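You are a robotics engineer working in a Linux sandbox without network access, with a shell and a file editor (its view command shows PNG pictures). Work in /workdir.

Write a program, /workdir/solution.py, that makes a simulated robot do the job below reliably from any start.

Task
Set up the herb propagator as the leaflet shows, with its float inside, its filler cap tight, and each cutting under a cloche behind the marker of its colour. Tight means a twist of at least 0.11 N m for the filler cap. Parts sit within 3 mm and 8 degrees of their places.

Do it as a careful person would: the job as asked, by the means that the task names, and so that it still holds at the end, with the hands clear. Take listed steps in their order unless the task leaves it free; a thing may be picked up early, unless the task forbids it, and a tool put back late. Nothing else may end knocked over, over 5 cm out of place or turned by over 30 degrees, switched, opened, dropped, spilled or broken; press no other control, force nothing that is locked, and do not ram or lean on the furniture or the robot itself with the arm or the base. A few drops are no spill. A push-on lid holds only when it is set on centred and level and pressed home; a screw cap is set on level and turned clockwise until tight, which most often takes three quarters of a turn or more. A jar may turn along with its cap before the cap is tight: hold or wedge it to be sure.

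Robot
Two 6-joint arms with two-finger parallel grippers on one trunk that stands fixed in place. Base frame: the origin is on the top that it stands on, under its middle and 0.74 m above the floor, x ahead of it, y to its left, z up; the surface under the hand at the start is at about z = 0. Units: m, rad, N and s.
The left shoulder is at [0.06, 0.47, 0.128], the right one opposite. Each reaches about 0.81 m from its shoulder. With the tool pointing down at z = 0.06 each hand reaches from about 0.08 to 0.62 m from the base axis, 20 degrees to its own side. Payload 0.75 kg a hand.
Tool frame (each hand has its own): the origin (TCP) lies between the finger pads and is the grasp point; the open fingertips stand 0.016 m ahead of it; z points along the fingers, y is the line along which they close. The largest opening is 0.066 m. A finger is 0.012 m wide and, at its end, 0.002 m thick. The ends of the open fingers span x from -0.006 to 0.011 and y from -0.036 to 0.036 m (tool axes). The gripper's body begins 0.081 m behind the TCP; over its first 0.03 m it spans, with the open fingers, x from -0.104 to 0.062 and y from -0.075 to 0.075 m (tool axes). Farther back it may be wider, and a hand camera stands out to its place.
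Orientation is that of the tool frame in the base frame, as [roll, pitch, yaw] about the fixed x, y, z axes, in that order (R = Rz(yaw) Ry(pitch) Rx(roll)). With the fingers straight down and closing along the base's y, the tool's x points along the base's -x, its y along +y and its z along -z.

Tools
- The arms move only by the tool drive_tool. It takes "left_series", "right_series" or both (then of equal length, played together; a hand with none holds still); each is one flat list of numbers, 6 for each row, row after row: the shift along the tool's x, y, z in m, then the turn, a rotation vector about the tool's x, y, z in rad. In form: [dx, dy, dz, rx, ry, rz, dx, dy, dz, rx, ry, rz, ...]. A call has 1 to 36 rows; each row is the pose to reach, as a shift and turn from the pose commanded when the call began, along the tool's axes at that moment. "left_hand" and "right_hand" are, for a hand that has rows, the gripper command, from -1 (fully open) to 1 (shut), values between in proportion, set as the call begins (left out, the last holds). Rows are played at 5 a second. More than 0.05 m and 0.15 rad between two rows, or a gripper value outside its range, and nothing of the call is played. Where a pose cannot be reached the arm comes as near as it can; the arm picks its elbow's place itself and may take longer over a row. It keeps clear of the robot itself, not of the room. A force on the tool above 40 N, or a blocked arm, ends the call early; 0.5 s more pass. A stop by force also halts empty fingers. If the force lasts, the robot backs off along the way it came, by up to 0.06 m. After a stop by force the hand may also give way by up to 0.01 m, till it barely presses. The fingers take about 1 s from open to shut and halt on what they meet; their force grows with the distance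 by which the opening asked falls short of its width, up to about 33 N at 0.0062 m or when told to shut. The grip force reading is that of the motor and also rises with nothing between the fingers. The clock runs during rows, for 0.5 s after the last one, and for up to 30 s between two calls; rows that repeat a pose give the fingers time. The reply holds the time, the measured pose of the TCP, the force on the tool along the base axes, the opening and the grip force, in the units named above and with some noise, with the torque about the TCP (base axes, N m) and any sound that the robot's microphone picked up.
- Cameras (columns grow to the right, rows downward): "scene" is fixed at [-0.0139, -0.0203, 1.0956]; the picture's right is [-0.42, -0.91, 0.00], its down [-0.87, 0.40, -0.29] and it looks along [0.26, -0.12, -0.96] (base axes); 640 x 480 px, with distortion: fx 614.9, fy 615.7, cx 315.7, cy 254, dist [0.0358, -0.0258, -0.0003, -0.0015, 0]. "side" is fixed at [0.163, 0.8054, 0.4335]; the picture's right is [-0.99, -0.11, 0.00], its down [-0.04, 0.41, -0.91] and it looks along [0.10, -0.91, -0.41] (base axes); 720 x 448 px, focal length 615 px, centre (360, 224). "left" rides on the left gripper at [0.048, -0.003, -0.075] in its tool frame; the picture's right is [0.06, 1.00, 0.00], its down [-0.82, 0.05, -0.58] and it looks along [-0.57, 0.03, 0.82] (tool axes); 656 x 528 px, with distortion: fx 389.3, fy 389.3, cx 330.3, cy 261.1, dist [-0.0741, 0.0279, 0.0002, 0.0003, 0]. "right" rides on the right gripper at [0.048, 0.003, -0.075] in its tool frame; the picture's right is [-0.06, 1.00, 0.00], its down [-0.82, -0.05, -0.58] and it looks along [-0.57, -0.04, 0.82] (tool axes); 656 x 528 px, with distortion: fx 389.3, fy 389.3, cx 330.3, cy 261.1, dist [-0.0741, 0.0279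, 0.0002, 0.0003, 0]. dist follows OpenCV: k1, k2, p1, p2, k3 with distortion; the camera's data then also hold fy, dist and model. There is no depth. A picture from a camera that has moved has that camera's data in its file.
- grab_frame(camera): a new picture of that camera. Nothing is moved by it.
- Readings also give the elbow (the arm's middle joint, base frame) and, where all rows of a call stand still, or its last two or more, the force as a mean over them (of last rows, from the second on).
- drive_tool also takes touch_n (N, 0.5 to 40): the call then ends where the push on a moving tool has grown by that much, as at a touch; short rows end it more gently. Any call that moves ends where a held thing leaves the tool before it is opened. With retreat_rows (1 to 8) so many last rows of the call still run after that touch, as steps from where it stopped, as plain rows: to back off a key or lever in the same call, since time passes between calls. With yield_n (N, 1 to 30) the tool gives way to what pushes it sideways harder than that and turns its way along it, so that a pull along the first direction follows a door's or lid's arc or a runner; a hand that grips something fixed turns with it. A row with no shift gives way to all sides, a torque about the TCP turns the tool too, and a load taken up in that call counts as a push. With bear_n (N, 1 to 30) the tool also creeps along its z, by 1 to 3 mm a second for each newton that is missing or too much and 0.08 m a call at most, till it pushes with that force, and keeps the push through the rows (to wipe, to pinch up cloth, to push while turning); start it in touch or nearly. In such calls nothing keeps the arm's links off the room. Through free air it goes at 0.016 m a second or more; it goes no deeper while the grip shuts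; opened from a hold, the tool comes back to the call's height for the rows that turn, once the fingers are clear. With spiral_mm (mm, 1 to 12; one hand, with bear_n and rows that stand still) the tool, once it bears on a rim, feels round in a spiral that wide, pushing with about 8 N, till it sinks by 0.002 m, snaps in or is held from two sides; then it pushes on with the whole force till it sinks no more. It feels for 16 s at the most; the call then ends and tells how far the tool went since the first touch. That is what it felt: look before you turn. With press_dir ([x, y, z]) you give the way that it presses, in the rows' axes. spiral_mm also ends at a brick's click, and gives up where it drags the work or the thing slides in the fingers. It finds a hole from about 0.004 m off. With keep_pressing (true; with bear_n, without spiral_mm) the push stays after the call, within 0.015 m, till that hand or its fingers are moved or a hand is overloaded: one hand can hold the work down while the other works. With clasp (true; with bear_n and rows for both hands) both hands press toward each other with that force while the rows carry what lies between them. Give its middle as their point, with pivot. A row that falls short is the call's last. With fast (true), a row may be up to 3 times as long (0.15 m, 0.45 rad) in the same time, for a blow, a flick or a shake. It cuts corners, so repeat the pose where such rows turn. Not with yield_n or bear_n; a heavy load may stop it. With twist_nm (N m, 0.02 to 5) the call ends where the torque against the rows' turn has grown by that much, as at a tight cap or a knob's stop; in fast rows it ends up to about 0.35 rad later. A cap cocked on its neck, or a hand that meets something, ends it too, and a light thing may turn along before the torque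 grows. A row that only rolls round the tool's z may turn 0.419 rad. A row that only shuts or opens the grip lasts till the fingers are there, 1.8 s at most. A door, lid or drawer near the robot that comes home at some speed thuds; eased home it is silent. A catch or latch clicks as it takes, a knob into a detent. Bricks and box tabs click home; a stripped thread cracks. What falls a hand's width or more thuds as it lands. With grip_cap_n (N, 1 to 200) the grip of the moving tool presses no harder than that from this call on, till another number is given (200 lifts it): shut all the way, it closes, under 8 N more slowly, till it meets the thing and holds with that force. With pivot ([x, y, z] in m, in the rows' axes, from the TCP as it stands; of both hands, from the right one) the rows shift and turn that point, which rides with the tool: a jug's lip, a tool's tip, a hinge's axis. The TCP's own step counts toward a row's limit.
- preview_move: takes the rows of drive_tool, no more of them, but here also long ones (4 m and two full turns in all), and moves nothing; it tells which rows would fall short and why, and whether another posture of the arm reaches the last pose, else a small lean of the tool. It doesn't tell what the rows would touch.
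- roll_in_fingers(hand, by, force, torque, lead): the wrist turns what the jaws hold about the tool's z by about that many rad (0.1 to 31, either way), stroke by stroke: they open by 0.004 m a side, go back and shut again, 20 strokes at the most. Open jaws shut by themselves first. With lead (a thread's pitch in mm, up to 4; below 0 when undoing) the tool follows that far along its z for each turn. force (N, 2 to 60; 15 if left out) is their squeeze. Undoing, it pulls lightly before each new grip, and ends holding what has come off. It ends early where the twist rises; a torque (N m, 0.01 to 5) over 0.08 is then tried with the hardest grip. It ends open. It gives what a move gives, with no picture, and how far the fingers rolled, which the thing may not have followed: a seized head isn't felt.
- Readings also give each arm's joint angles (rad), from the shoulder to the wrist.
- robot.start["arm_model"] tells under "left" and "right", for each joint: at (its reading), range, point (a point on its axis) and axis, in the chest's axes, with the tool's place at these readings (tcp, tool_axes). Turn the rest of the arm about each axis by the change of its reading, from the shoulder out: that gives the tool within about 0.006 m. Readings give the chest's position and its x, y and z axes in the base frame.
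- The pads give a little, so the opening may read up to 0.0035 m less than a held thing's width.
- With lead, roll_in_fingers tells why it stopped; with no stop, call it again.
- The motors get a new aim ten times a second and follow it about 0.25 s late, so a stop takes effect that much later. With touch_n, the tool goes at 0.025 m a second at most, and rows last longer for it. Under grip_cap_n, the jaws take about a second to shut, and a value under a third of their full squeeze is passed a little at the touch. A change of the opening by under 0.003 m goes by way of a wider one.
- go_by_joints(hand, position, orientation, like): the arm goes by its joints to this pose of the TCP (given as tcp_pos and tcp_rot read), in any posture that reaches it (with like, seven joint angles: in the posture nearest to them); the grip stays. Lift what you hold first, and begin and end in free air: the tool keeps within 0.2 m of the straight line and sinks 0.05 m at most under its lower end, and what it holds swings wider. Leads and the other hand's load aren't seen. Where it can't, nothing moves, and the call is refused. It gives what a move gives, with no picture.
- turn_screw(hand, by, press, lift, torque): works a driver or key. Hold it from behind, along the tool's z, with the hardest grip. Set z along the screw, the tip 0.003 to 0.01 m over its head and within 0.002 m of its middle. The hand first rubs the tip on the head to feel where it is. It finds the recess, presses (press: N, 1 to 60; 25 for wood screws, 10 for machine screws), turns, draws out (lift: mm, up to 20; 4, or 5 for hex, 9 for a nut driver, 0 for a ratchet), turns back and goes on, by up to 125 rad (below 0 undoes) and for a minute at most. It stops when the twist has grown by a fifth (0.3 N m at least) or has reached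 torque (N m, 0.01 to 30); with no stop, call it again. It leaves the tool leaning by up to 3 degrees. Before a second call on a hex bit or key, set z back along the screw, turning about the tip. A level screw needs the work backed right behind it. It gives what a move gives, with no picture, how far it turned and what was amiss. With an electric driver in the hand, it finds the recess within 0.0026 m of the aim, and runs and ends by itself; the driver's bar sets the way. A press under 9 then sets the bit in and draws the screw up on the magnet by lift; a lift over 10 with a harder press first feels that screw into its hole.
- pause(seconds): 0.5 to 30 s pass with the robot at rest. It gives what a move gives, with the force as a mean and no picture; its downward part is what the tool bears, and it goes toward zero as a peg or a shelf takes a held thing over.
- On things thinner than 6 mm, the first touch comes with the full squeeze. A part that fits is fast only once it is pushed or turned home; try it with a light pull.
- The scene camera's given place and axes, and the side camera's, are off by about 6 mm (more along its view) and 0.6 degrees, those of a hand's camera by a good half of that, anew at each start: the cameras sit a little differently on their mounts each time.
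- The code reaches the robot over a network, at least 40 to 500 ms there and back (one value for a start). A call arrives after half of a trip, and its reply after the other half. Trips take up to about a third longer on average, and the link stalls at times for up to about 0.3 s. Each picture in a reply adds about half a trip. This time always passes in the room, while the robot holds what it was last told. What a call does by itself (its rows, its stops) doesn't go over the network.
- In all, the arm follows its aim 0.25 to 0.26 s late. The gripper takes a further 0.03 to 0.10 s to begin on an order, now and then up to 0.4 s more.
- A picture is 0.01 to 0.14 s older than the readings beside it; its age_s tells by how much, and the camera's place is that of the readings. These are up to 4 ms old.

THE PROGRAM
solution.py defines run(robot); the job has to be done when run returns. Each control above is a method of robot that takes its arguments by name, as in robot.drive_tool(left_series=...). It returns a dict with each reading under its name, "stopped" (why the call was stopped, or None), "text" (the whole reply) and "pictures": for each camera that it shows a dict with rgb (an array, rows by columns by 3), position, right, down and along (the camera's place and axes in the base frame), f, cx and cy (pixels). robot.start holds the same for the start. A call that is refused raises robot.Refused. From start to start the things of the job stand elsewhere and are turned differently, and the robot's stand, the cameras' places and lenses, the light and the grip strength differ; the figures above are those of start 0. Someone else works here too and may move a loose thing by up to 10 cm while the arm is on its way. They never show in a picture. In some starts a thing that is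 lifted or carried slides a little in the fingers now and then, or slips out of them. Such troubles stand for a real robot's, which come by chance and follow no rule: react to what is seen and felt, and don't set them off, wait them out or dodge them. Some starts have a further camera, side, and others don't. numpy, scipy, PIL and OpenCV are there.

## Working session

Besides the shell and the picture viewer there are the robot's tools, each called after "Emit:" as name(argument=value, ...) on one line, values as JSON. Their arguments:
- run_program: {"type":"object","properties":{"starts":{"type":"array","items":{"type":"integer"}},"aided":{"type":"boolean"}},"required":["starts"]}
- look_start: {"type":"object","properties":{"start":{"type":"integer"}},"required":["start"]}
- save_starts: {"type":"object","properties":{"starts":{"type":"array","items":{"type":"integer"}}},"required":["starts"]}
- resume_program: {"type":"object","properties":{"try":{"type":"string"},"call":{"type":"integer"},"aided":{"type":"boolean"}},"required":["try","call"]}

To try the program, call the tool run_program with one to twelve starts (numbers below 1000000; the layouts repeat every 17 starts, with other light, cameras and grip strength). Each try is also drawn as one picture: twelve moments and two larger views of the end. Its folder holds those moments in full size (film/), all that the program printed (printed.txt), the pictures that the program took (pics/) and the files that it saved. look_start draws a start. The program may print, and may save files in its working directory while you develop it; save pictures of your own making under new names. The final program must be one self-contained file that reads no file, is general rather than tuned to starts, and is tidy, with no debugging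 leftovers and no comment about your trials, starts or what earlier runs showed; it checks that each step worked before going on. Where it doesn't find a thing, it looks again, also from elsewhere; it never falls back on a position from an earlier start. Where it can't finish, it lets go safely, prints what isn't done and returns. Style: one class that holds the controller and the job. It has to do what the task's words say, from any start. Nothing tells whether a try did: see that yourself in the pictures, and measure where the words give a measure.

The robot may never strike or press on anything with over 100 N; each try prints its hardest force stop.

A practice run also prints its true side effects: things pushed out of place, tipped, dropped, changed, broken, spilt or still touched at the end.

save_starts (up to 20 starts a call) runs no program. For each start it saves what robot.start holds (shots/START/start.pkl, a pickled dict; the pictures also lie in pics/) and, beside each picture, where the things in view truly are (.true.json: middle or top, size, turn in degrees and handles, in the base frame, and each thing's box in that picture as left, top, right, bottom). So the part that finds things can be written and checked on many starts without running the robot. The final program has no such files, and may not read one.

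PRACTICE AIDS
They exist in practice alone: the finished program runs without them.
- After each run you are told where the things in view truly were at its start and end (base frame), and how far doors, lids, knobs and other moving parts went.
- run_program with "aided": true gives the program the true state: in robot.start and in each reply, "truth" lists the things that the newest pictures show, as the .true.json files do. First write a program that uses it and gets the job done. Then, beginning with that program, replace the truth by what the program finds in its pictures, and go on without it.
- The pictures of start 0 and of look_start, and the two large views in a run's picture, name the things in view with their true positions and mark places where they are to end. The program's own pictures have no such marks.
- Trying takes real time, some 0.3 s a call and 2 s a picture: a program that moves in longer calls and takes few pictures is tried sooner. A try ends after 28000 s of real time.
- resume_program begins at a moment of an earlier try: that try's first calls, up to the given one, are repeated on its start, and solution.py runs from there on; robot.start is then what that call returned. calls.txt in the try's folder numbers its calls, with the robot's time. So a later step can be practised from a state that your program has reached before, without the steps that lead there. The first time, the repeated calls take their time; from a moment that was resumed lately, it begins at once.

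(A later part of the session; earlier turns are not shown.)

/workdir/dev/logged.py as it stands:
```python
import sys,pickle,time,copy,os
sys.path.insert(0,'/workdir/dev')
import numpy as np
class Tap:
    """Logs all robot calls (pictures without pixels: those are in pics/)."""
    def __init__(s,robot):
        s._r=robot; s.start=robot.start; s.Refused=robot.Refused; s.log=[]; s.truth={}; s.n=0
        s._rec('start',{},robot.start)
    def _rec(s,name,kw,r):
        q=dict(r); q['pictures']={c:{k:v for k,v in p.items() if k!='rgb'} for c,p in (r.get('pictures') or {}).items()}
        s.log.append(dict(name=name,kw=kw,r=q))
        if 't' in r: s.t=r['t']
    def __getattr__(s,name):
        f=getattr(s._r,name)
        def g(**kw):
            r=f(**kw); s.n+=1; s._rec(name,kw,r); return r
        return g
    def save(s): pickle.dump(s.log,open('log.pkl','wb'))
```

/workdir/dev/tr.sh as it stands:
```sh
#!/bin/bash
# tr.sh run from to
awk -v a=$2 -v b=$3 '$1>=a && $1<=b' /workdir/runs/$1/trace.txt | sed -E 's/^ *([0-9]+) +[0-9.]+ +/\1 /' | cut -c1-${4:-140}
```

```bash
cd /workdir && cat src/e_filter.py; cat dev/trial.py
```

```text
class Gardener:
    """The controller and the job. A step that fails raises RuntimeError and is tried anew."""

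    def __init__(self, robot):
        self.robot = robot
        self.nodes, self.covariance = [], np.zeros((0, 0))
        self.arms = [self.add_arm("left", 1), self.add_arm("right", -1)]
        self.scene = self.add_node(Record(name="scene"), view_of(robot.start["pictures"]["scene"]).pose, None,
                                   [0.006, 0.006, 0.012, 0.01, 0.01, 0.01])
        self.things = [self.add_node(thing, np.eye(4), None, np.zeros(6)) for thing in make_kit()]
        for thing in self.things:
            thing.found = thing.confirmed = thing.carried = thing.installed = False
            thing.placings, thing.hold = 0, None
        self.trough, self.deck, self.cap = (self.all_of(kind)[0] for kind in ("trough", "deck", "cap"))
        self.fixtures = [(shape, np.eye(4)) for shape in FIXTURES]
        self.boards = np.zeros((0, 3))
        self.vantages, self.failed_stances, self.cap_turned = [], [], 0.0
        self.prepared = self.cap_tight = self.checked = False

    def all_of(self, kind):
        return [thing for thing in self.things if thing.kind == kind]

    # ------------------------------------------------------------ the filter

    def add_node(self, node, pose, holder, spreads):
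        """Enters something whose pose, relative to its holder, the filter is to keep."""
        node.pose, node.holder, node.slopes = pose, holder, np.eye(6)
        node.slot = slice(6 * len(self.nodes), 6 * len(self.nodes) + 6)
        self.nodes.append(node)
        self.covariance = block_diag(self.covariance, np.diag(np.square(spreads)))
        return node

    def add_arm(self, name, side):
        base = self.add_node(Record(), np.eye(4), None, [0.002] * 3 + [0.004] * 3)
        arm = Record(name=name, side=side, offsets=np.zeros(6), load=None, gauged=False, engaged=False)
        self.add_node(arm, None, base, [0.008, 0.008, 0.008, 0.035, 0.035, 0.035])
        self.read_arm(arm, self.robot.start)
        mount = invert(arm.pose) @ view_of(self.robot.start["pictures"][name]).pose
        arm.camera = self.add_node(Record(name=name), mount, arm, [0.0035] * 3 + [0.006] * 3)
        arm.home = inverse(side, shift(0.3, 0.55 * side, 0.25) @ turn("y", np.pi))
        return arm

    def read_arm(self, arm, reply):
        tool = shift(*reply[f"{arm.name}_tcp_pos"])
        tool[:3, :3] = Rotation.from_euler("xyz", reply[f"{arm.name}_tcp_rot"]).as_matrix()
        arm.opening, arm.force = reply[f"{arm.name}_width"], np.array(reply[f"{arm.name}_force"])
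        self.set_joints(arm, inverse(arm.side, tool))

    @staticmethod
    def set_joints(arm, joints):
        arm.joints, true = joints, joints + arm.offsets
        arm.pose = forward(arm.side, true)
        arm.slopes = np.transpose([between(arm.pose, forward(arm.side, true + 1e-5 * e)) for e in np.eye(6)]) / 1e-5

    def locate(self, node):
        """A node's pose in the room, and how it changes with the filter's state."""
        if node is None:
            return np.eye(4), np.zeros((6, len(self.covariance)))
        pose, slopes = self.locate(node.holder)
        slopes = adjoint(invert(node.pose)) @ slopes
        slopes[:, node.slot] += node.slopes
        return pose @ node.pose, slopes

    def where(self, node):
        return np.eye(4) if node is None else self.where(node.holder) @ node.pose

    def middle(self, thing):
        return carry(self.where(thing), thing.shape.middle)

    def relative(self, origin, node):
        (first, first_slopes), (second, second_slopes) = self.locate(origin), self.locate(node)
        pose = invert(first) @ second
        return pose, second_slopes - adjoint(invert(pose)) @ first_slopes

    def learn(self, slopes, information, evidence, noise):
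        """The Kalman update for a measurement in information form that has further noise on top."""
        discount = np.linalg.inv(np.eye(6) + information @ (noise + slopes @ self.covariance @ slopes.T))
        gain = self.covariance @ slopes.T @ discount
        change = gain @ evidence
        self.covariance -= gain @ information @ slopes @ self.covariance
        self.covariance = (self.covariance + self.covariance.T) / 2
        for node in self.nodes:
            if hasattr(node, "offsets"):
                node.offsets = node.offsets + change[node.slot]
                self.set_joints(node, node.joints)
            else:
                node.pose = node.pose @ from_twist(change[node.slot])

    def loosen(self, thing, shifts, turns):
        self.covariance[thing.slot, thing.slot] += looseness(thing, self.where(thing), shifts, turns)

    def hand_over(self, thing, holder):
        """From now on the thing moves with this holder."""
        passage = np.eye(len(self.covariance))
        thing.pose, passage[thing.slot] = self.relative(holder, thing)
        thing.holder = holder
        self.covariance = passage @ self.covariance @ passage.T

    def assume(self, thing, holder, pose, shifts, turns):
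        thing.holder, thing.pose = holder, pose
        self.covariance[thing.slot] = self.covariance[:, thing.slot] = 0
        self.loosen(thing, shifts, turns)

    # ------------------------------------------------------------ seeing

    def bodies(self, origin=None, without=()):
        """The shapes of all that is known to be in the room, with their poses as seen from a node."""
        found = [(thing.shape, self.where(thing)) for thing in self.things
                 if thing.found and not any(thing is other for other in without)] + self.fixtures
        for arm in self.arms:
            if not any(arm is other for other in without):
                elbow, wrist, tool = arm.holder.pose @ arm_frames(arm.side, arm.joints + arm.offsets)
                found += [(LINK, elbow), (LINK, wrist), (HAND, tool), (fingers(round(arm.opening * 1e4)), tool)]
        inward = invert(self.where(origin))
        return [(shape, inward @ pose) for shape, pose in found]

    def take_picture(self, camera, subject):
        view = view_of(self.robot.grab_frame(camera=camera.name)["pictures"][camera.name])
        view.camera, view.subject, view.crisp, view.seen = camera, subject, 1 if camera.holder else 0.45, []
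        view.shows = lambda thing: any(thing is other for other in view.seen)
        return view

    def look(self, camera, subject=None):
        """Takes a picture, measures the things in it and searches it for the missing ones."""
        view = self.take_picture(camera, subject)
        if camera.holder:
            self.covariance[camera.holder.slot, camera.holder.slot] += np.diag(JOINT_DRIFT ** 2)
            self.gauge_fingers(view, camera.holder)
        for thing in self.things:
            near = subject and norm((self.middle(thing) - self.middle(subject))[:2]) < 0.02
            wanted = near or not thing.installed or not thing.holder
            if thing.found and wanted and (thing.confirmed or thing.bulky):
                self.track(view, thing)
        for thing in self.things:
            if thing.found and not thing.confirmed and not thing.bulky and camera.holder:
                self.confirm(view, thing)
        for thing in self.things:
            if not thing.found:
                self.adopt(view, thing, self.search(view, thing))
        return view

    def gauge_fingers(self, view, arm):
        """Learns from the open fingers where the camera sits on the hand, while that is still unknown."""
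        expected, slopes = self.relative(arm.camera, arm)
        spread = slopes @ self.covariance @ slopes.T
        if spread[1, 1] > MM ** 2:
            fit = fit_outline(view, fingers(round(arm.opening * 1e4)), expected, spread, [])
            if fit and fit.share > 0.8:
                self.learn(slopes, fit.information, fit.evidence, fit_noise(view, fit, 0.3 * MM))

    def measure(self, view, thing, extra=0.0, guess=None):
        """Fits a thing's outline where the filter, with this much extra covariance, allows it to be."""
        expected, slopes = self.relative(view.camera, thing)
        spread = slopes @ self.covariance @ slopes.T + extra + 1e-10 * np.eye(6)
        middle = carry(expected, thing.shape.middle)
        if angle_between(middle, Z) > np.arctan(0.5 * norm(view.size) / view.f) + thing.shape.radius / norm(middle):
            return None
        fit = fit_outline(view, thing.shape, expected, spread, self.bodies(view.camera, [thing]), guess)
        if fit is None or fit.edges.exposed < 0.12:
            return None
        fit.slopes, fit.good = slopes, fit.share > min(thing.crisp, view.crisp) and fit.surprise < 25
        fit.plain = fit.edges.exposed > 0.55 and middle[2] < 0.5
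        return fit

    def track(self, view, thing, guess=None):
        """Updates a known thing from the picture; doubts it if it should show plainly and doesn't."""
        if not thing.installed and not thing.bulky:
            self.loosen(thing, 0.3 * MM, 0.003)
        first = fit = self.measure(view, thing, guess=guess)
        if fit and thing is self.trough and thing.well_votes < WELL_VOTES:
            first = fit = self.find_well(view, fit)
        if fit and fit.edges.exposed > 0.3 and (not fit.good or thing is view.subject and fit.share < 0.65):
            fit = self.hunt(view, thing, fit)
        if fit and fit.good:
            self.learn(fit.slopes, fit.information, fit.evidence, fit_noise(view, fit, thing.flaw))
            view.seen.append(thing)
            thing.confirmed |= fit.plain and thing.bulky or fit.share > 0.7 and thing.holder is not None
        elif first and first.plain and thing.holder is None:
            thing.confirmed, thing.found = False, thing.confirmed or not thing.bulky

    def hunt(self, view, thing, fit):
        """Tries whether a thing that fits badly has been nudged or, if it is the one in question, tipped."""
        nudge = np.full(3, 4 * MM), np.array([1, 1, not thing.round]) * min(0.15, 0.006 / thing.shape.radius)
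        if thing.bulky and (thing.installed or thing is self.trough):
            nudge = np.array([8 * MM, 8 * MM, 0]), 0.1 * Z
        extra, given = looseness(thing, self.where(thing), *nudge), thing.pose
        most = 2 + thing.round if thing is view.subject else 0
        trials = [(fit.share + 0.1 if fit.good else 0, fit, given)]
        for steps in itertools.product(*[range(-most, most + 1) if free else [0] for free in nudge[1]]):
            if np.abs(steps).sum() <= most:
                tipped = from_twist(np.r_[thing.shape.middle, 2 * nudge[1] * steps]) @ shift(*-thing.shape.middle)
                thing.pose = given @ tipped
                rival = self.measure(view, thing, extra)
                if rival and rival.good and (not any(steps) or rival.share > 0.7 and rival.edges.exposed > 0.3):
                    trials.append((rival.share - 0.1 * any(steps) - 0.005 * rival.surprise, rival, thing.pose))
        _, best, thing.pose = max(trials, key=first_of)
        if best is not fit:
            self.loosen(thing, *nudge)
        return best

    def find_well(self, view, fit):
        """Turns the trough's model half round if the pictures show the well at its other end."""
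        trough, turned = self.trough, fit.pose @ turn("z", np.pi)
        rival = snap_outline(view, trough.shape, turned, turned, 1e6 * np.eye(6), self.bodies(view.camera, [trough]), 3)
        for sign, one in ((1, fit), (-1, rival or fit)):
            trough.well_votes += sign * np.sum(one.matched[one.edges.points[:, 2] < 0.03] - 0.35)
        if trough.well_votes >= 0:
            return fit
        trough.well_votes *= -1
        self.assume(trough, None, trough.pose @ turn("z", np.pi), [0.02, 0.02, 0.0003], [0.001, 0.001, 0.1])
        return self.measure(view, trough, guess=turned)

    def search(self, view, thing, spots=None):
        """Searches the picture for a thing on the table or, if it has been carried, on the propagator."""
        eye, others = self.where(view.camera), self.bodies(view.camera, [thing])
        finds = [recognise(view, eye, thing, others, spots)]
        if thing.carried:
            floor = DECK_TOP - (thing.rests[0].height if thing.bulky else 4 * MM)
            find = recognise(view, eye, thing, others, spots, floor)
            if find and (np.abs(between(self.where(self.trough), find.pose)[:2]) < self.trough.box.hull[-1, :2]).all():
                finds.append(find)
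        return max(filter(None, finds), key=lambda find: find.score, default=None)

    def confirm(self, view, thing):
        """Searches afresh where a doubtful thing is thought to be; two finds that agree confirm it."""
        if thing.holder:
            self.track(view, thing)
        expected, others = self.relative(view.camera, thing)[0], self.bodies(view.camera, [thing])
        middle = carry(expected, thing.shape.middle)
        if (thing.confirmed or not 0.05 < middle[2] < 0.5
                or visible_edges(view, thing.shape, expected, others).exposed < 0.55):
            return
        find = self.search(view, thing, [spots_of(middle)])
        if find:
            sight = carry(find.fitted, thing.shape.middle)
            alike = abs(find.fitted[:3, 0] @ expected[:3, 0]) > 0.95 or thing.round
            if alike and norm(np.cross(middle, unit(sight))) < 0.02 and find.fitted[:3, 2] @ expected[:3, 2] > 0.95:
                self.track(view, thing)
                thing.confirmed = view.shows(thing)
        if not thing.confirmed:
            self.adopt(view, thing, find)

    def adopt(self, view, thing, find):
        thing.found, thing.confirmed, thing.well_votes = find is not None, False, 0
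        if find:
            wobble = find.rest.wobble
            self.assume(thing, None, find.pose, [0.03, 0.03, min(0.005, 0.3 * wobble)], [wobble, wobble, 0.2])
            self.track(view, thing, find.fitted)

"""Dev harness: traces the program into trace.txt, snapshots its state for resume_program."""
import sys,pickle,time,os,traceback
sys.path.insert(0,'/workdir/dev')
from tools import *
from logged import Tap
def f3(v,k=1000,n=1): return '['+' '.join(f'{x*k:.{n}f}' for x in np.ravel(v))+']'
class Traced(Gardener):
    out=None; truth=None; stop_after=None; fits=None
    def say(s,*a):
        r=s.robot
        print(f'{r.n:4d} {getattr(r,"t",0):6.1f}',*a,file=Traced.out,flush=True)
    def snapshot(s,tag):
        if isinstance(s.robot,Tap):
            d={k:v for k,v in s.__dict__.items() if k not in('robot','fits')}
            os.makedirs('state',exist_ok=True); pickle.dump(d,open(f'state/{s.robot.n}.pkl','wb'))
        s.say('== SNAP',tag,f'cpu {time.process_time():.0f}')
    def call(s,control,**kw):
        r=super().call(control,**kw); s.last=r
        snd=[l for l in r['text'].split('\n') if 'sound' in l.lower() or 'heard' in l.lower()]
        if r['stopped'] or snd or control not in('drive_tool','go_by_joints'): s.say('  !',control,r['stopped'],snd,r.get('fingers rolled',''))
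        return r
    def measure(s,view,thing,*a,**k):
        f=super().measure(view,thing,*a,**k)
        if f: view.__dict__.setdefault('fits',[]).append((thing,f))
        return f
    def look(s,camera,subject=None):
        before=None if subject is None else s.where(subject)
        v=super().look(camera,subject); s.views=getattr(s,'views',0)+1
        if Traced.fits is not None: Traced.fits.append((s.robot.n,v,subject)); v.picture=overlay(s,v,1)
        tr=s.robot.log[-1]['r'].get('truth'); E=errors(s,tr['things'] if isinstance(tr,dict) else tr) if tr else {}
        txt=''
        for t,f in getattr(v,'fits',[]):
            if t is subject or t is s.deck or t is s.trough or (f.plain and not f.good):
                txt+=f' {t.name}:{f.share:.2f}/s{f.surprise:.0f}/e{f.edges.exposed:.2f}{"" if f.good else "X"}'
        if subject is not None:
            i=[t is subject for t in s.things].index(True); d=s.where(subject)@invert(before)
            txt+=' chg'+f3(carry(d,s.middle(subject))-s.middle(subject))+f' tilt{np.degrees(angle_between(s.where(subject)[:3,2],Z)):.1f}'
            if i in E: txt+=' ERR'+f3(E[i][0])+f'{E[i][1]:.0f}'
        s.say(f'  look#{s.views}',camera.name,txt); return v
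    def step(s,arm,tool,*a,**k):
        try: return super().step(arm,tool,*a,**k)
        finally:
            W=s.where(arm); s.say('    step',arm.name[0],'z%.1f'%(W[2,3]*1e3),'miss',f3(W[:3,3]-tool[:3,3]),'%.1f'%np.degrees(norm(between(W,tool)[3:])),'F',f3(s.last[arm.name+'_force'],1),'w%.1f'%(arm.opening*1e3),'g%.0f'%s.last[arm.name+'_grasp_force'])
    def advance(s,arm,goal,*a,**k):
        r=super().advance(arm,goal,*a,**k); s.say('   advance left %.1f'%(r*1e3)); return r
    def travel(s,arm,*a,**k):
        r=super().travel(arm,*a,**k); s.say('   travel',arm.name[0],f3(s.where(arm)[:3,3],1000,0),'w%.1f'%(arm.opening*1e3)); return r
    def set_fingers(s,arm,opening,**k):
        r=super().set_fingers(arm,opening,**k); s.say('   fingers %.1f -> %.1f'%(opening*1e3,arm.opening*1e3),'g%.0f'%s.last[arm.name+'_grasp_force']); return r
    def plan(s,things):
        p=super().plan(things); s.say(' PLAN',p.thing.name,p.arm.name,getattr(p.hold,'key','HELD'),'%.1f'%p.cost,'seat' if p.support else 'TABLE',f3(s.middle(p.thing),1000,0)); return p
    def survey(s,needed):
        r=super().survey(needed); M=[t.name for t in s.things if not t.found],[t.name for t in s.things[1:] if t.found and not t.confirmed]
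        if any(M): s.say(' SURVEY missing, doubt',*M)
    def verify(s,thing,*a):
        try: return super().verify(thing,*a)
        finally:
            sup=s.seats(thing)[0]; P=s.relative(sup,thing)[0]
            s.say(' VERIFY',thing.name,thing.installed,f3(P[:3,3]),'rot',f3(between(np.eye(4),P)[3:],57.3))
    def clear_hands(s):
        s.snapshot(s.undone()[0][0]); prog.print=lambda *a:(s.say(' TROUBLE',*a),isinstance(s.robot,Tap) and 'Setback' not in a[0] and print(a[0][:50])); return super().clear_hands()
    def undone(s):
        U=super().undone()
        return [] if Traced.stop_after and U and Traced.stop_after in U[0][0] else U
def go_on(g):
    real=g.command_anew; n=[0]
    def skip(*a):
        n[0]+=1
        if n[0]==2: del g.command_anew
    g.command_anew=skip; g.work()
def grade(T):
    """Worst offsets from the truth list."""
    by=lambda n:[x for x in T if NAMES.get(x['name'])==n]; out=[]
    if not by('deck') or not by('trough'): return 'no deck in view'
    def rel(x,ref):
        d=(np.array(x['centre'])-ref['centre'])*1e3; return turn('z',-ref['yaw']*DEG)[:3,:3]@d
    D,TR=by('deck')[0],by('trough')[0]
    want=[('deck',TR,(0,0,41)),('float',TR,(37.5,-30,15)),('cap',D,(-37.5,-34,13))]
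    for c,x in STATIONS.items(): want+=[('pot',D,(x,19,-16)),(c+' cutting',D,(x,19,19)),('cloche',D,(x,19,39)),(c+' marker',D,(x,-40,22))]
    for n,ref,p in want:
        e,tilt=min([(norm(rel(x,ref)-p),x['tilt']) for x in by(n)],default=(999,0))
        if e>2 or tilt>5: out.append(f'{n} {e:.1f}/{tilt}')
    return ', '.join(out) or 'all within 2 mm'
def trial(robot,state=None,todo=None,stop_after=None):
    robot=Tap(robot); Traced.out=open('trace.txt','w'); Traced.stop_after=stop_after
    os.system('cp /workdir/dev/prog.py prog_used.py')
    try:
        if state:
            g=Traced.__new__(Traced); g.__dict__.update(pickle.load(open(state,'rb'))); g.robot=robot; open('resumed','w').write(state); (todo or go_on)(g)
        else:
            g=Traced(robot); g.work()
        if 'truth' in robot.start: print('GRADE',grade(robot.grab_frame(camera='scene')['truth']))
        print('time %.0f calls %d cpu %.0f'%(robot.t,robot.n,time.process_time()))
    finally: robot.save()
class Rerun:
    """Gives the logged replies again, whatever is asked."""
    class Refused(Exception): pass
    def __init__(s,run,until=None):
        s.L=load_log(run); s.start=with_rgb(s.L[0]['r']) if os.path.exists(f'/workdir/runs/{run}/pics/000_scene.png') else None; s.n=0; s.log=s.L[:1]; s.until=until
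    def __getattr__(s,name):
        if name=='t': raise AttributeError
        def g(**kw):
            if s.n==s.until or s.n+1>=len(s.L): raise KeyboardInterrupt
            s.n+=1; e=s.L[s.n]; s.log.append(e)
            if e['name']!=name: print('diverged at',s.n); raise KeyboardInterrupt
            if 't' in e['r']: s.t=e['r']['t']
            return with_rgb(e['r'])
        return g
def rerun(run,snap,until,todo=go_on):
    """Replays a try offline from a snapshot; gives the controller at call `until`."""
    if snap is None: snap=max(int(f[:-4]) for f in os.listdir(f'/workdir/runs/{run}/state') if int(f[:-4])<until)
    r=Rerun(run,until); r.n=snap; Traced.out=open('/workdir/tmp/trace.txt','w'); Traced.fits=[]
    g=Traced.__new__(Traced); g.__dict__.update(pickle.load(open(f'/workdir/runs/{run}/state/{snap}.pkl','rb'))); g.robot=r
    try: todo(g)
    except KeyboardInterrupt: pass
    return g
```

```bash
cd /workdir && sed -n 82,115p src/g_plan.py; sed -n 1,62p src/h_job.py; dev/tr.sh 020_start2 425 540 170
```

```text
            yield spot

    def plan(self, things):
        """The best next carry for one of the things: into its seat or, failing that, to where it can be regripped."""
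        plans, known, ends = [], {}, []
        for thing in things:
            support, seats = self.seats(thing)
            if thing.name not in known:
                known[thing.name] = [(self.stances(thing, self.where(support) @ seat, thing.halts[0] + HOVER), cost)
                                     for seat, cost in seats[:1 if thing.round else 2]]
            picks = self.picks(thing)
            ends.append((thing, picks))
            for places, cost in known[thing.name]:
                plans += self.carries(thing, picks, places, support, cost)
        for thing, picks in ends:
            for spot in itertools.islice(self.free_spots(thing), 8):
                if min(map(cost_of, plans), default=np.inf) < min(map(cost_of, picks.values()), default=np.inf) + 4:
                    break
                for rest in (rest for rest in thing.rests if rest.steady):
                    for yaw in rest.yaws[::2]:
                        pose = shift(*spot, -rest.height) @ turn("z", yaw * DEG) @ rest.pose
                        midway = self.stances(thing, pose, 0.03)
                        onward = [carry_.cost for places, cost in known[thing.name]
                                  for carry_ in self.carries(thing, midway, places, support, cost)]
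                        if onward:
                            plans += self.carries(thing, picks, midway, extra=min(onward) + 1.5)
        if not plans:
            raise RuntimeError(f"no hand can bring the {things[0].name} to its place")
        return min(plans, key=cost_of)

    @staticmethod
    def lift_of(thing):
        return max(0.03, thing.halts[0] + 5 * MM if thing.holder else 0)


    # ------------------------------------------------------------ handling

    def advance(self, arm, goal):
        """Feels its way to a pose in short steps; gives the distance that is left where it is held up."""
        way = goal[:3, 3] - self.where(arm)[:3, 3]
        left, way, stalls = norm(way), unit(way), 0
        while left > 0.7 * MM and stalls < 2:
            stride = min(left, 4.5 * MM)
            self.step(arm, shift(*way * (stride - left)) @ goal)
            gain = left - way @ (goal[:3, 3] - self.where(arm)[:3, 3])
            left, stalls = left - gain, stalls + 1 if gain < 0.3 * stride else 0
            if arm.force[2] > FIRM_TOUCH:
                break
        return left

    @contextlib.contextmanager
    def trying(self, tool):
        """Notes the stance if the work in it fails, so that the next plan prefers another."""
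        self.failed_stances.append(tool)
        yield
        self.failed_stances.pop()

    def close_in(self, arm, thing, hold):
        """Brings the open fingers round a thing, checking on the way that it is still there."""
        def before(distance):
            return self.where(thing) @ hold.pose @ shift(z=-distance)

        self.park(self.other(arm))
        planned = self.middle(thing)
        self.travel(arm, self.joints_for(arm, before(LOOK_BACK)), hold.grip.width + FINGER_PLAY)
        self.ensure_reach(arm, before(-2 * MM), shift(z=0.03) @ before(0))
        for _ in range(2):
            self.look(arm.camera, thing)
            if not thing.confirmed or norm(self.middle(thing) - planned) > 8 * MM:
                raise RuntimeError(f"the {thing.name} isn't where it was")
            arm.engaged = True
            self.settle(arm, before(0.024), MM)
        if self.advance(arm, before(0)) > 3 * MM:
            thing.confirmed = False
            raise RuntimeError(f"the fingers met something on their way to the {thing.name}")

    def fetch(self, arm, thing, hold):
        self.close_in(arm, thing, hold)
        self.set_fingers(arm, 0, grip_cap_n=SQUEEZE.get(thing.kind, 18))
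        arm.grasp = arm.opening
        if not -4 * MM < arm.grasp - hold.grip.width < 3 * MM:
            self.set_fingers(arm, max(hold.grip.width, arm.grasp) + FINGER_PLAY)
            thing.confirmed = False
            raise RuntimeError(f"the fingers closed to {arm.grasp / MM:.1f} mm on the {thing.name}")
        lift, held = self.lift_of(thing), invert(self.where(arm)) @ self.where(thing)
        pinch = carry(held @ hold.pose, (FINGERTIP - hold.grip.bite) * MM * Z)
        squared = from_twist(np.r_[pinch * (1, 0, 1), np.cross(held[:3, :3] @ hold.pose[:3, 1], Y)])
        self.assume(thing, arm, squared @ shift(*-pinch) @ held, MM, 0.025)
        arm.load, thing.hold, thing.carried = thing, hold, True
        self.step(arm, shift(z=lift) @ self.where(arm))
        arm.engaged = False
        self.look(arm.camera, thing)

    def deliver(self, arm, support, goal):
        """Lowers the load to a pose, which goes with its support's, and lets go of it if it has got there."""
        thing, seat = arm.load, invert(self.where(support)) @ goal
425 look#88 left  yellow cutting:0.61/s0/e1.00 yellow cutting:0.24/s2/e1.00X yellow cutting:0.32/s1/e0.88X yellow cutting:0.21/s1/e1.00X yellow cutting:0.42/s1/e0.84X yel
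426 travel l [381 159 137] w37.4
428 look#89 left  deck:0.99/s0/e0.36 yellow cutting:0.62/s0/e1.00 yellow cutting:0.23/s3/e1.00X yellow cutting:0.47/s1/e0.84 yellow cutting:0.37/s1/e1.00X yellow cutting:
429 step l z123.6 miss [0.2 2.0 0.8] 0.3 F [1.0 0.8 1.6] w37.4 g16
430 step l z120.0 miss [-1.5 0.7 -2.8] 0.5 F [-2.9 1.3 -0.3] w37.4 g16
431 step l z121.9 miss [2.3 1.6 -0.9] 0.4 F [0.5 -0.8 -1.6] w37.4 g17
432 step l z123.9 miss [1.9 1.9 1.1] 0.5 F [4.5 -2.3 -0.6] w37.4 g16
433 step l z123.5 miss [-0.3 -0.1 0.7] 0.7 F [-1.6 1.4 0.5] w37.4 g16
434 look#90 left  deck:1.00/s0/e0.31 yellow cutting:0.58/s0/e1.00 yellow cutting:0.25/s2/e1.00X yellow cutting:0.43/s1/e0.86X yellow cutting:0.46/s1/e1.00 yellow cutting:
435 step l z118.8 miss [0.6 0.4 -0.1] 0.1 F [0.4 -0.7 0.0] w37.4 g16
436 step l z113.8 miss [-0.2 0.7 -0.5] 0.4 F [0.3 -1.5 1.7] w37.4 g16
437 step l z109.8 miss [0.2 -0.1 0.5] 0.6 F [0.9 0.2 0.8] w37.4 g16
438 step l z106.5 miss [-1.3 0.4 -1.3] 0.5 F [-1.9 1.5 -0.3] w37.4 g16
438 advance left -1.3
439 look#91 left  deck:0.99/s2/e0.26 yellow cutting:0.58/s0/e1.00 yellow cutting:0.22/s2/e0.93X yellow cutting:0.49/s1/e0.88 yellow cutting:0.37/s1/e1.00X yellow cutting:
440 step l z104.7 miss [0.6 1.0 -2.0] 0.5 F [5.1 -1.7 -0.1] w37.4 g16
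441 step l z106.9 miss [-0.0 -0.4 0.2] 0.4 F [4.4 -2.1 -1.3] w37.4 g16
442 step l z108.5 miss [-0.5 -0.1 1.8] 0.1 F [-3.5 1.5 -1.1] w37.4 g16
443 step l z107.9 miss [1.5 -0.4 1.2] 0.5 F [-0.9 0.5 0.6] w37.4 g16
444 step l z104.8 miss [-0.6 0.4 -1.9] 0.2 F [-0.4 0.2 0.7] w37.4 g16
445 step l z98.1 miss [-0.3 -0.1 -2.2] 0.3 F [0.3 -0.1 1.0] w37.4 g16
446 step l z94.3 miss [-0.1 -0.3 0.7] 0.2 F [1.1 1.3 7.8] w37.4 g16
447 step l z94.1 miss [-0.0 0.0 2.9] 0.7 F [0.2 1.0 11.5] w37.4 g16
447 advance left 2.9
448 look#92 left  deck:0.99/s1/e0.23 yellow cutting:0.64/s0/e1.00 yellow cutting:0.25/s4/e1.00X yellow cutting:0.44/s1/e0.90X yellow cutting:0.38/s1/e0.88X yellow cutting
448 TROUBLE Setback: the yellow cutting doesn't go into its place.
448 == SNAP put the red cutting in cpu 68
451 step l z135.3 miss [-0.1 0.9 -2.2] 0.5 F [-0.5 -0.4 -1.2] w37.4 g16
451 PLAN yellow cutting left HELD 2.2 seat [374 151 133]
452 travel l [379 152 137] w37.4
454 look#93 left  deck:1.00/s0/e0.25 yellow cutting:0.74/s0/e0.79 chg[0.0 0.0 -0.6] tilt2.0 ERR[2.1 -3.4 -0.3]-24
455 step l z124.7 miss [-0.1 0.1 0.0] 0.5 F [0.7 0.2 0.3] w37.4 g16
456 look#94 left  deck:0.98/s0/e0.22 yellow cutting:0.74/s0/e0.79 chg[-0.0 -0.0 -0.2] tilt0.8 ERR[1.8 -2.9 -0.0]-25
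457 step l z119.0 miss [-0.5 -0.1 -1.2] 0.3 F [0.9 -0.2 1.8] w37.4 g16
458 step l z111.1 miss [-0.7 0.5 -3.4] 0.3 F [1.1 -0.3 1.2] w37.4 g16
459 step l z106.7 miss [-0.0 0.5 -3.1] 0.4 F [-2.5 2.1 -0.9] w37.4 g16
459 advance left -3.1
460 look#95 left  deck:1.00/s1/e0.20 yellow cutting:0.74/s0/e0.79 chg[0.0 -0.1 -0.1] tilt0.5 ERR[1.9 -2.5 0.0]-26
461 step l z108.1 miss [0.7 -0.4 -0.7] 0.5 F [1.9 -0.6 -1.3] w37.4 g16
462 step l z108.3 miss [0.6 1.6 -0.5] 0.2 F [3.3 -3.1 -1.2] w37.4 g16
463 step l z109.9 miss [1.6 0.5 1.1] 0.4 F [-0.2 0.1 -1.1] w37.4 g16
464 step l z107.3 miss [-0.8 1.0 -1.5] 0.3 F [1.4 0.0 1.0] w37.4 g16
465 step l z107.3 miss [-0.4 1.5 -1.5] 0.3 F [-3.6 1.8 -0.3] w37.4 g16
466 step l z101.7 miss [0.7 1.5 -1.1] 0.2 F [1.3 -0.6 1.0] w37.4 g16
467 step l z99.4 miss [0.5 1.5 2.0] 0.2 F [-1.8 2.0 7.9] w37.4 g16
468 step l z99.1 miss [0.5 1.6 4.1] 0.2 F [-4.4 4.6 12.8] w37.4 g16
468 advance left 6.0
469 look#96 left  deck:1.00/s1/e0.18 yellow cutting:0.71/s0/e0.59 chg[-0.0 0.0 -0.0] tilt0.0 ERR[2.4 -3.2 -0.5]-26
470 fingers 47.4 -> 46.9 g0
471 step l z145.4 miss [2.0 3.0 -5.8] 0.9 F [-4.6 2.8 -1.2] w47.8 g0
472 look#97 left  deck:0.93/s1/e0.28 yellow cutting:0.25/s0/e0.48X yellow cutting:0.43/s3/e0.98X yellow cutting:0.48/s1/e1.00 yellow cutting:0.53/s2/e0.95 yellow cutting:
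473 travel l [377 215 152] w65.9
474 look#98 left  deck:0.95/s1/e0.47 yellow cutting:0.35/s0/e0.72X yellow cutting:0.46/s4/e0.96 yellow cutting:0.62/s4/e0.70 yellow cutting:0.52/s2/e0.84 yellow cutting:0
474 VERIFY yellow cutting False [71.5 14.2 -7.5] rot [-19.2 -11.4 -96.1]
474 TROUBLE Setback: the yellow cutting doesn't sit right.
474 == SNAP put the red cutting in cpu 73
476 PLAN yellow cutting left (0, 10, 0) 0.5 seat [374 158 95]
477 travel l [385 165 160] w49.3
479 look#99 left  deck:0.97/s0/e0.35 yellow cutting:0.65/s0/e0.79 chg[0.2 -0.1 -0.3] tilt18.8 ERR[2.5 1.2 1.1]7
480 step l z126.5 miss [-0.3 0.4 1.8] 0.3 F [-0.6 -0.5 2.0] w49.3 g0
481 look#100 left  deck:0.95/s1/e0.26 yellow cutting:0.71/s0/e0.61 chg[0.1 0.1 0.1] tilt18.5 ERR[2.5 1.3 1.3]6
482 step l z123.5 miss [-0.7 0.6 -1.3] 0.1 F [-3.2 2.6 -1.5] w49.3 g0
483 step l z124.5 miss [0.4 -0.0 -0.3] 0.1 F [-2.6 3.0 -0.7] w49.3 g0
484 step l z120.1 miss [0.8 0.6 -0.0] 0.3 F [0.4 -0.7 1.5] w49.3 g0
485 step l z116.2 miss [-0.8 -0.8 0.3] 0.2 F [0.4 0.0 1.9] w49.3 g0
486 step l z112.2 miss [0.3 -1.3 0.6] 0.1 F [-0.1 -0.6 0.6] w49.3 g0
487 step l z106.7 miss [-0.5 -0.0 -1.0] 0.3 F [3.4 -2.8 0.1] w49.3 g0
488 step l z101.4 miss [-0.3 1.3 -0.9] 0.1 F [-0.5 -0.5 1.0] w49.3 g0
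488 advance left 0.2
489 fingers 0.0 -> 38.4 g16
490 step l z134.0 miss [-0.5 1.2 -1.3] 0.3 F [0.5 -0.1 -1.9] w38.4 g16
491 look#101 left  deck:0.90/s0/e0.14 yellow cutting:0.47/s1/e1.00 yellow cutting:0.30/s2/e0.73X yellow cutting:0.39/s1/e0.72X yellow cutting:0.41/s1/e0.74X yellow cuttin
492 travel l [374 149 141] w38.4
494 look#102 left  deck:0.90/s1/e0.23 yellow cutting:0.67/s0/e1.00 chg[0.1 0.0 0.2] tilt0.4 ERR[1.7 1.7 1.0]-10
495 step l z127.0 miss [-0.5 -0.1 0.3] 0.1 F [0.0 -1.1 1.3] w38.4 g16
496 look#103 left  deck:0.93/s0/e0.23 yellow cutting:0.65/s0/e1.00 chg[-0.0 -0.1 -0.1] tilt0.1 ERR[1.3 2.1 1.4]-10
497 step l z122.5 miss [-0.5 0.8 -0.0] 0.1 F [0.6 -0.7 1.4] w38.4 g16
498 step l z117.0 miss [-0.4 0.7 -0.9] 0.3 F [0.5 -0.7 1.1] w38.4 g17
499 step l z112.0 miss [0.5 -0.3 -0.5] 0.4 F [0.9 -0.3 1.0] w38.4 g16
499 advance left 0.3
500 look#104 left  deck:0.98/s0/e0.19 yellow cutting:0.70/s0/e1.00 chg[-0.0 0.0 0.0] tilt0.3 ERR[1.2 2.0 1.5]-10
501 step l z108.0 miss [0.2 0.7 -2.7] 0.3 F [3.7 -3.4 -0.3] w38.4 g17
502 step l z111.2 miss [-0.2 -0.5 0.5] 0.2 F [0.3 0.0 -2.2] w38.4 g16
503 step l z111.7 miss [-0.8 -0.6 1.0] 0.2 F [3.7 -4.4 1.5] w38.4 g16
504 step l z111.3 miss [0.0 -0.7 0.5] 0.2 F [-3.7 3.7 -1.1] w38.4 g16
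505 step l z111.1 miss [0.5 -0.5 0.4] 0.3 F [-2.1 2.1 -0.2] w38.4 g16
506 step l z109.6 miss [0.5 -0.0 3.0] 0.3 F [-0.1 -1.3 7.7] w38.4 g16
507 step l z102.9 miss [-0.0 0.0 -2.2] 0.0 F [-0.6 -0.9 1.1] w38.4 g17
508 step l z100.5 miss [0.6 -0.2 2.1] 0.2 F [-0.1 -0.9 8.2] w38.4 g16
509 step l z97.8 miss [0.7 0.6 1.8] 0.2 F [0.5 0.3 11.1] w38.0 g16
509 advance left 2.6
510 look#105 left  deck:0.92/s0/e0.17 yellow cutting:0.36/s0/e0.54X yellow cutting:0.28/s1/e0.85X yellow cutting:0.45/s1/e0.74 yellow cutting:0.42/s0/e0.67X yellow cuttin
510 TROUBLE Setback: the yellow cutting doesn't go into its place.
510 == SNAP put the red cutting in cpu 82
513 step l z139.9 miss [-0.3 0.4 -1.3] 0.3 F [0.5 -0.7 -2.5] w37.4 g16
513 PLAN yellow cutting left HELD 1.1 seat [373 152 133]
514 travel l [370 154 140] w37.4
516 look#106 left  deck:0.91/s1/e0.25 yellow cutting:0.56/s0/e0.90 yellow cutting:0.31/s5/e0.91X yellow cutting:0.44/s1/e0.80X yellow cutting:0.35/s5/e0.78X yellow cuttin
517 step l z128.1 miss [-1.2 0.4 -0.8] 0.5 F [-3.2 3.2 -0.7] w37.4 g16
518 step l z128.0 miss [-0.0 -0.6 -0.9] 0.4 F [-2.1 3.0 -1.1] w37.4 g16
519 look#107 left  deck:0.97/s3/e0.31 yellow cutting:0.71/s0/e0.89 chg[-0.0 0.1 -0.3] tilt0.4 ERR[-1.3 -1.0 -1.1]-7
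520 step l z122.2 miss [0.2 -0.4 -1.4] 0.4 F [3.3 -3.2 -0.3] w37.4 g16
521 step l z117.2 miss [0.6 0.2 -0.5] 0.1 F [0.6 -0.4 0.9] w37.4 g16
522 step l z114.9 miss [-0.2 -1.1 0.5] 0.4 F [-0.5 -0.8 1.6] w37.4 g16
522 advance left 0.5
523 look#108 left  deck:1.00/s1/e0.29 yellow cutting:0.68/s0/e0.89 chg[0.0 0.0 -0.2] tilt0.3 ERR[-1.3 -0.6 -0.5]-7
524 step l z112.6 miss [-0.1 -0.5 -1.0] 0.1 F [-0.1 -0.6 0.2] w37.4 g16
525 step l z113.4 miss [-0.6 0.7 -0.2] 0.3 F [3.5 -3.8 0.7] w37.4 g16
526 step l z115.2 miss [0.5 -0.6 1.6] 0.3 F [-0.3 0.4 -1.2] w37.4 g16
527 step l z115.5 miss [0.7 -1.0 1.9] 0.3 F [-0.3 -0.1 0.2] w37.4 g16
528 step l z113.2 miss [-0.7 -0.7 -0.4] 0.1 F [0.4 -0.4 1.3] w37.4 g15
529 step l z109.6 miss [-0.3 1.5 0.9] 0.2 F [0.4 -0.4 1.6] w37.4 g15
530 step l z104.9 miss [0.0 -0.2 -0.2] 0.2 F [-0.1 -0.2 1.1] w37.4 g15
531 step l z99.8 miss [-0.4 -0.3 -0.6] 0.1 F [0.0 -0.6 0.8] w37.4 g16
532 step l z99.3 miss [-0.5 -0.2 1.2] 0.1 F [-0.7 0.3 7.4] w37.3 g15
533 step l z99.6 miss [0.2 -1.1 1.5] 0.4 F [-6.1 5.6 4.1] w37.3 g16
533 advance left 1.5
534 look#109 left  deck:0.90/s1/e0.27 yellow cutting:0.38/s0/e0.43X yellow cutting:0.41/s6/e0.59X yellow cutting:0.59/s2/e0.64 yellow cutting:0.47/s1/e0.73 yellow cutting
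534 TROUBLE Setback: the yellow cutting doesn't go into its place.
534 == SNAP put the red cutting in cpu 86
537 step l z139.0 miss [-0.3 0.4 -3.7] 0.5 F [0.9 -0.1 -2.0] w37.3 g15
537 PLAN yellow cutting left HELD 0.9 seat [377 151 130]
538 travel l [372 145 143] w37.3
540 look#110 left  deck:0.90/s1/e0.32 yellow cutting:0.61/s0/e0.88 yellow cutting:0.21/s1/e0.84X yellow cutting:0.40/s1/e0.83X yellow cutting:0.41/s0/e0.84X yellow cuttin
```

```bash
cd /workdir/dev && cat t_ov.py | head -30; python t_ov.py 020_start2:439 020_start2:448 020_start2:469 020_start2:474 020_start2:510 020_start2:534 2>&1 | tail -5; ls -t ../tmp | head -3; sed -n 1,167p ../src/b_models.py
```

```text
"""t_ov.py run:until[:thing] ...  -- replays and overlays the last view."""
from trial import *
ims=[]
for a in sys.argv[1:]:
    run,until,*name=a.split(':'); g=rerun(run,None,int(until)); v=Traced.fits[-1][1]
    ims+=[v.picture]+[fit_picture(v,f,520,25) for t,f in getattr(v,'fits',[]) if t.name in name][-1:]
mont(ims,2,'/workdir/tmp/m.png',.8)
m.png
trace.txt
world16.pkl
# ---------------------------------------------------------------- the kit, the hand and the room

STATIONS = {"red": -75, "blue": 0, "yellow": 75}
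POT_ROW, MARKER_ROW, NECK, WELL = 19, -40, (-37.5, -34), (37.5, -30)
DECK_TOP = 0.068
CAP_LOOSE, CAP_TIGHT, CAP_LEAD = 14.5 * MM, 9.5 * MM, 2.5 * MM / (2 * np.pi)
CAP_TWIST = 0.16


def grip(at, width, bite, top, floor, closing=None, cost=0.0, steepest=130, final=True):
    """A place to pinch a part.

    The fingertips reach `bite` beyond the point `at`. A leaning hand holds higher, up to `top`, to
    keep its tips above `floor`. `closing` is the bearing of the line along which the fingers
    close, or None where the part is round. A grip that isn't `final` serves only to shift the part.
    """
    return Record(at=at, width=width * MM, bite=bite, top=top, floor=floor, closing=closing, cost=cost,
                  steepest=steepest, final=final)


def resting(tilt, height=4, wobble=0.03, rarity=0.0, axis="y", yaws=range(0, 360, 15), steady=False):
    """A way that a part may lie: tipped by so many degrees, its lowest point at a height over the table."""
    return Record(pose=turn(axis, tilt * DEG), height=height * MM, wobble=wobble, rarity=rarity, yaws=yaws,
                  steady=steady)


def part(kind, solids, paints, rests, grips=(), colour=None, round_=True, halts=(), drop=3, flaw=0.25, crisp=0.45):
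    """A part, with its origin under its middle.

    `paints` weighs the colours by which it is found, the first being the main one. `halts` are the
    heights over its seat at which it is centred, just before it enters something, and from `drop`
    over its seat it slides home by itself. `flaw` is how far its edges may seem off, and `crisp`
    the share of them that a good fit finds at the least.
    """
    shape = shape_of(solids)
    for rest in rests:
        centred = rest.pose @ shift(*-shape.middle)
        rest.pose = shift(z=rest.height - carry(centred, shape.skin)[:, 2].min()) @ centred
        if round_ and abs(centred[2, 2]) > 0.999:
            rest.yaws = [0]
    box = block(*np.c_[shape.skin.min(0), shape.skin.max(0)] / MM, "", 50)
    return Record(kind=kind, name=f"{colour} {kind}" if colour else kind, colour=colour, shape=shape, box=box,
                  paints=paints, rests=rests, grips=grips, round=round_, bulky=shape.radius > 0.1,
                  halts=np.multiply(halts, MM), drop=drop * MM, flaw=flaw * MM, crisp=crisp)


def make_trough():
    """The glazed walls mirror the table, so only the rim's own contour and the well count as edges."""
    def walls(inset, zs, paint, pitch):
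        x0, x1, y0, y1 = 113 + inset, 118 - inset, 54 + inset, 59 - inset
        spans = [((-x0, x0), (y0, y1)), ((-x0, x0), (-y1, -y0)), ((x0, x1), (-y0, y0)), ((-x1, -x0), (-y0, y0))]
        return [block(xs, ys, zs, paint, pitch) for xs, ys in spans]

    solids = [*walls(0.3, (59, 61), "rim", 5), *walls(0.35, (2, 59), "soft", 8),
              block((-115, 115), (-56, 56), (3, 5), "green", 99),
              lathe([(18.2, 27.3), (16.5, 27.3)], "soft", 9, WELL),
              lathe([(16.5, 27.3), (15.2, 27.3)], "rim", 2, WELL)]
    return part("trough", solids, {"green": 1}, [resting(0, 2, 0.001)], round_=False, flaw=0.5, crisp=0.55)


def make_deck():
    bores = [(x, POT_ROW, 21) for x in STATIONS.values()] + [(*WELL, 5.9)]
    solids = [block((-118, 118), (-59, 59), (-0.01, 0), "white", 6, bores),
              lathe([(11, 0), (11, 20), (7.9, 20)], "white", 3, NECK),
              lathe([(7.9, 20), (0, 20)], "plain", 9, NECK)]
    solids += [block((x - 9.6, x + 9.6), (MARKER_ROW - 5.6, MARKER_ROW + 5.6), (0, 15.8), colour)
               for colour, x in STATIONS.items()]
    grips = [grip((0, MARKER_ROW, 10), 11.2, 7, 13, 2, 90),
             grip((0, MARKER_ROW, 10), 19.2, 7, 13, 2, 0, cost=0.6),
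             grip((*NECK, 12), 22, 9, 16, 2, 42, cost=0.9)]
    return part("deck", solids, {"white": 0.6, "red": 0.2, "yellow": 0.2}, [resting(0, 24, 0.08)], grips,
                round_=False, halts=[29], flaw=0.15, crisp=0.7)


def make_float():
    solids = [lathe([(3.95, 18), (3.95, 79), (0, 79)], "orange", 2),
              lathe([(0, 18), (13.9, 18)], "bright"), lathe([(0, 0), (13.9, 0), (13.9, 17.9)], "")]
    return part("float", solids, {"orange": 1}, [resting(0, 6, steady=True), resting(97, 4, 0.1, 0.15, steady=True)],
                [grip((0, 0, 72), 8, 8, 75, 60), grip((0, 0, 64), 8, 2.5, 66, 58, cost=1)], halts=[28], drop=10)


def make_cap():
    solids = [lathe([(0, 0.5), (15.05, 0.5), (15.05, 13.2), (0, 13.2)], "black", 2.5)]
    return part("cap", solids, {"black": 1}, [resting(0, 6, steady=True), resting(90, rarity=0.15)],
                [grip((0, 0, 9), 30, 6, 12, 2.5)], halts=[13])


def make_pot():
    solids = [lathe([(0, 0.3), (16, 0.3), (20.5, 36.3), (24.5, 36.3), (24.5, 47.6), (0, 47.6)], "black")]
    grips = [grip((0, 0, 43.5), 49, 6, 45.5, 37), grip((0, 0, 42), 49, 9, 45.5, 35, cost=0.1)]
    return part("pot", solids, {"black": 1}, [resting(0, steady=True), resting(77, 4, 0.04, steady=True), resting(180, rarity=0.1)], grips, halts=[41], drop=14)


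def make_cutting(colour):
    solids = [lathe([(0, 14.4), (19.4, 14.4), (19.4, 35.6), (0, 35.6)], colour),
              lathe([(0, 0), (1.8, 0), (1.8, 14.4)], "leaf"),
              lathe([(4, 35.6), (5, 46), (14, 55), (13, 66), (0, 74)], "leaf")]
    grips = [grip((0, 0, 31.5), 39, 5, 33.5, 25.5), grip((0, 0, 20), 39, 4, 20, 10, final=False)]
    return part("cutting", solids, {colour: 0.75, "leaf": 0.25},
                [resting(0, 10, 0.05), resting(100, 2, 0.12, steady=True), resting(38, 4, 0.1, 0.15)], grips, colour, halts=[30, 14], drop=6)


def make_cloche():
    solids = [lathe([(28.8, 0), (28.8, 58.5), (26.6, 66), (16, 72.5), (0, 72.5)], "glass", 4),
              lathe([(7.85, 72.5), (7.85, 85.3), (0, 85.3)], "white")]
    return part("cloche", solids, {"glass": 0.85, "white": 0.15}, [resting(0, 6, 0.02, steady=True), resting(90, 4, 0.06, 0.1)],
                [grip((0, 0, 81), 16, 6, 84, 74.5, steepest=60)], halts=[67, 2.5])


def make_marker(colour):
    solids = [block((-18.85, 18.85), (-1.6, 1.6), (28.3, 51.3), colour, 2),
              block((-6.1, 6.1), (-1.6, 1.6), (0, 28.3), colour, 3)]
    grips = [grip((0, 0, 44), 4, 9, 46, 28, 90), grip((0, 0, 43), 38, 8, 46, 28, 0, cost=0.3),
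             grip((0, 0, 41), 38, 0.5, 41, 28, 0, cost=1.5)]
    return part("marker", solids, {colour: 1}, [resting(0, 8), resting(90, 4, 0.08, 0.1, "x")], grips, colour,
                round_=False, halts=[21], drop=8)


def make_leaflet():
    sheet = [(x + back, y, z) for back in (0, 3) for y in (-210, 210) for x, z in ((0, 2), (148, 258))]
    return part("leaflet", [wedge(sheet, "paper", 12)], {"paper": 1.2}, [resting(0, 2, 0.01, yaws=(-15, 0, 15))],
                round_=False, flaw=4, crisp=0.6)


def make_kit():
    kit = [make_leaflet(), make_trough(), make_deck(), make_float()]
    kit += [make(colour) for make in (make_cutting, make_marker) for colour in STATIONS]
    return kit + [make() for make in (make_pot, make_cloche) for _ in STATIONS] + [make_cap()]


def finger_solids(half_opening, sign, paint="black"):
    tip = [(-16, 3.9, -25), (-1.7, 0, 15.3), (-20, 20, -25), (-1.7, 2.7, 15.3),
           (19, 3.9, -25), (8, 0, 15.3), (16.3, 20, -25), (8, 2.7, 15.3)]
    root = [(-28, 4, -75), (-24, 3.9, -25), (-28, 28, -75), (-24, 24, -25),
            (30, 4, -75), (26, 3.9, -25), (30, 28, -75), (26, 26, -25)]
    return [wedge([(x, sign * (y + half_opening / MM), z) for x, y, z in corners], colour, pitch)
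            for corners, colour, pitch in ((tip, paint, 2), (root, "blind", 12))]


FINGER = finger_solids(0, 1)
HAND_BODY = [block((-36, 32), (-78, 78), (-98, -73), "blind", 15),
             block((30, 64), (-14, 14), (-93, -71), "blind", 15),
             block((-108, -30), (-27, 27), (-138, -98), "blind", 15),
             block((-38, 34), (-40, 40), (-230, -98), "blind", 15)]
HAND = shape_of(HAND_BODY)
HAND_CORNERS = np.vstack([solid.hull for solid in HAND_BODY])
LINK = shape_of([block((-35, 35), (-40, 40), (-300, 20), "blind", 20)])
ROBOT_FEET = [shape_of([lathe([(110, 0), (110, 22), (65, 22), (65, 165), (0, 165)], "blind", 12, (60, y)),
                        block((-125, 0), (y - 55, y + 55), (0, 70), "blind", 20)]) for y in (470, -470)]
MAST = shape_of([lathe([(52, 0), (52, 30), (35, 80), (0, 80)], "blind", 10),
                 wedge([(x + back, y, z) for x in (-25, 25) for y in (-25, 25)
                        for back, z in ((0, 60), (-150, 500))], "blind", 15)])
SILL = shape_of([block((660, 700), (-800, 800), (60, 130), "paper", 25),
                 block((720, 730), (-800, 800), (0, 500), "paper", 100)])
FIXTURES = ROBOT_FEET + [MAST, SILL]
BOARDS = [
    Record(ground=block((-135, 135), (-50, 230), (0, 8), "", 25),
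           packed=[("marker", x, 0) for x in (-75, 0, 75)] + [("cutting", x, 90) for x in (-80, 0, 80)],
           holders=shape_of([lathe([(15, 8), (15, 24), (0, 24)], "", 4, (x, 90)) for x in (-80, 0, 80)]
                            + [block((x - 10, x + 10), (-6, 6), (8, 24), "blind", 4) for x in (-75, 0, 75)])),
    Record(ground=block((-135, 135), (-215, 65), (0, 8), "", 25),
           packed=[("deck", 0, 0), ("float", -85, -175), ("cap", -85, -115),
                   ("cloche", 80, -185), ("cloche", -11, -146), ("cloche", 76, -97)],
           holders=shape_of([lathe([(18.5, 8), (18.5, 16), (15.5, 16)], "", 4, (-85, -175))]
                            + [block((x - 5, x + 5), (-49, 49), (8, 24), "", 4) for x in (-40, 40)]))]
```

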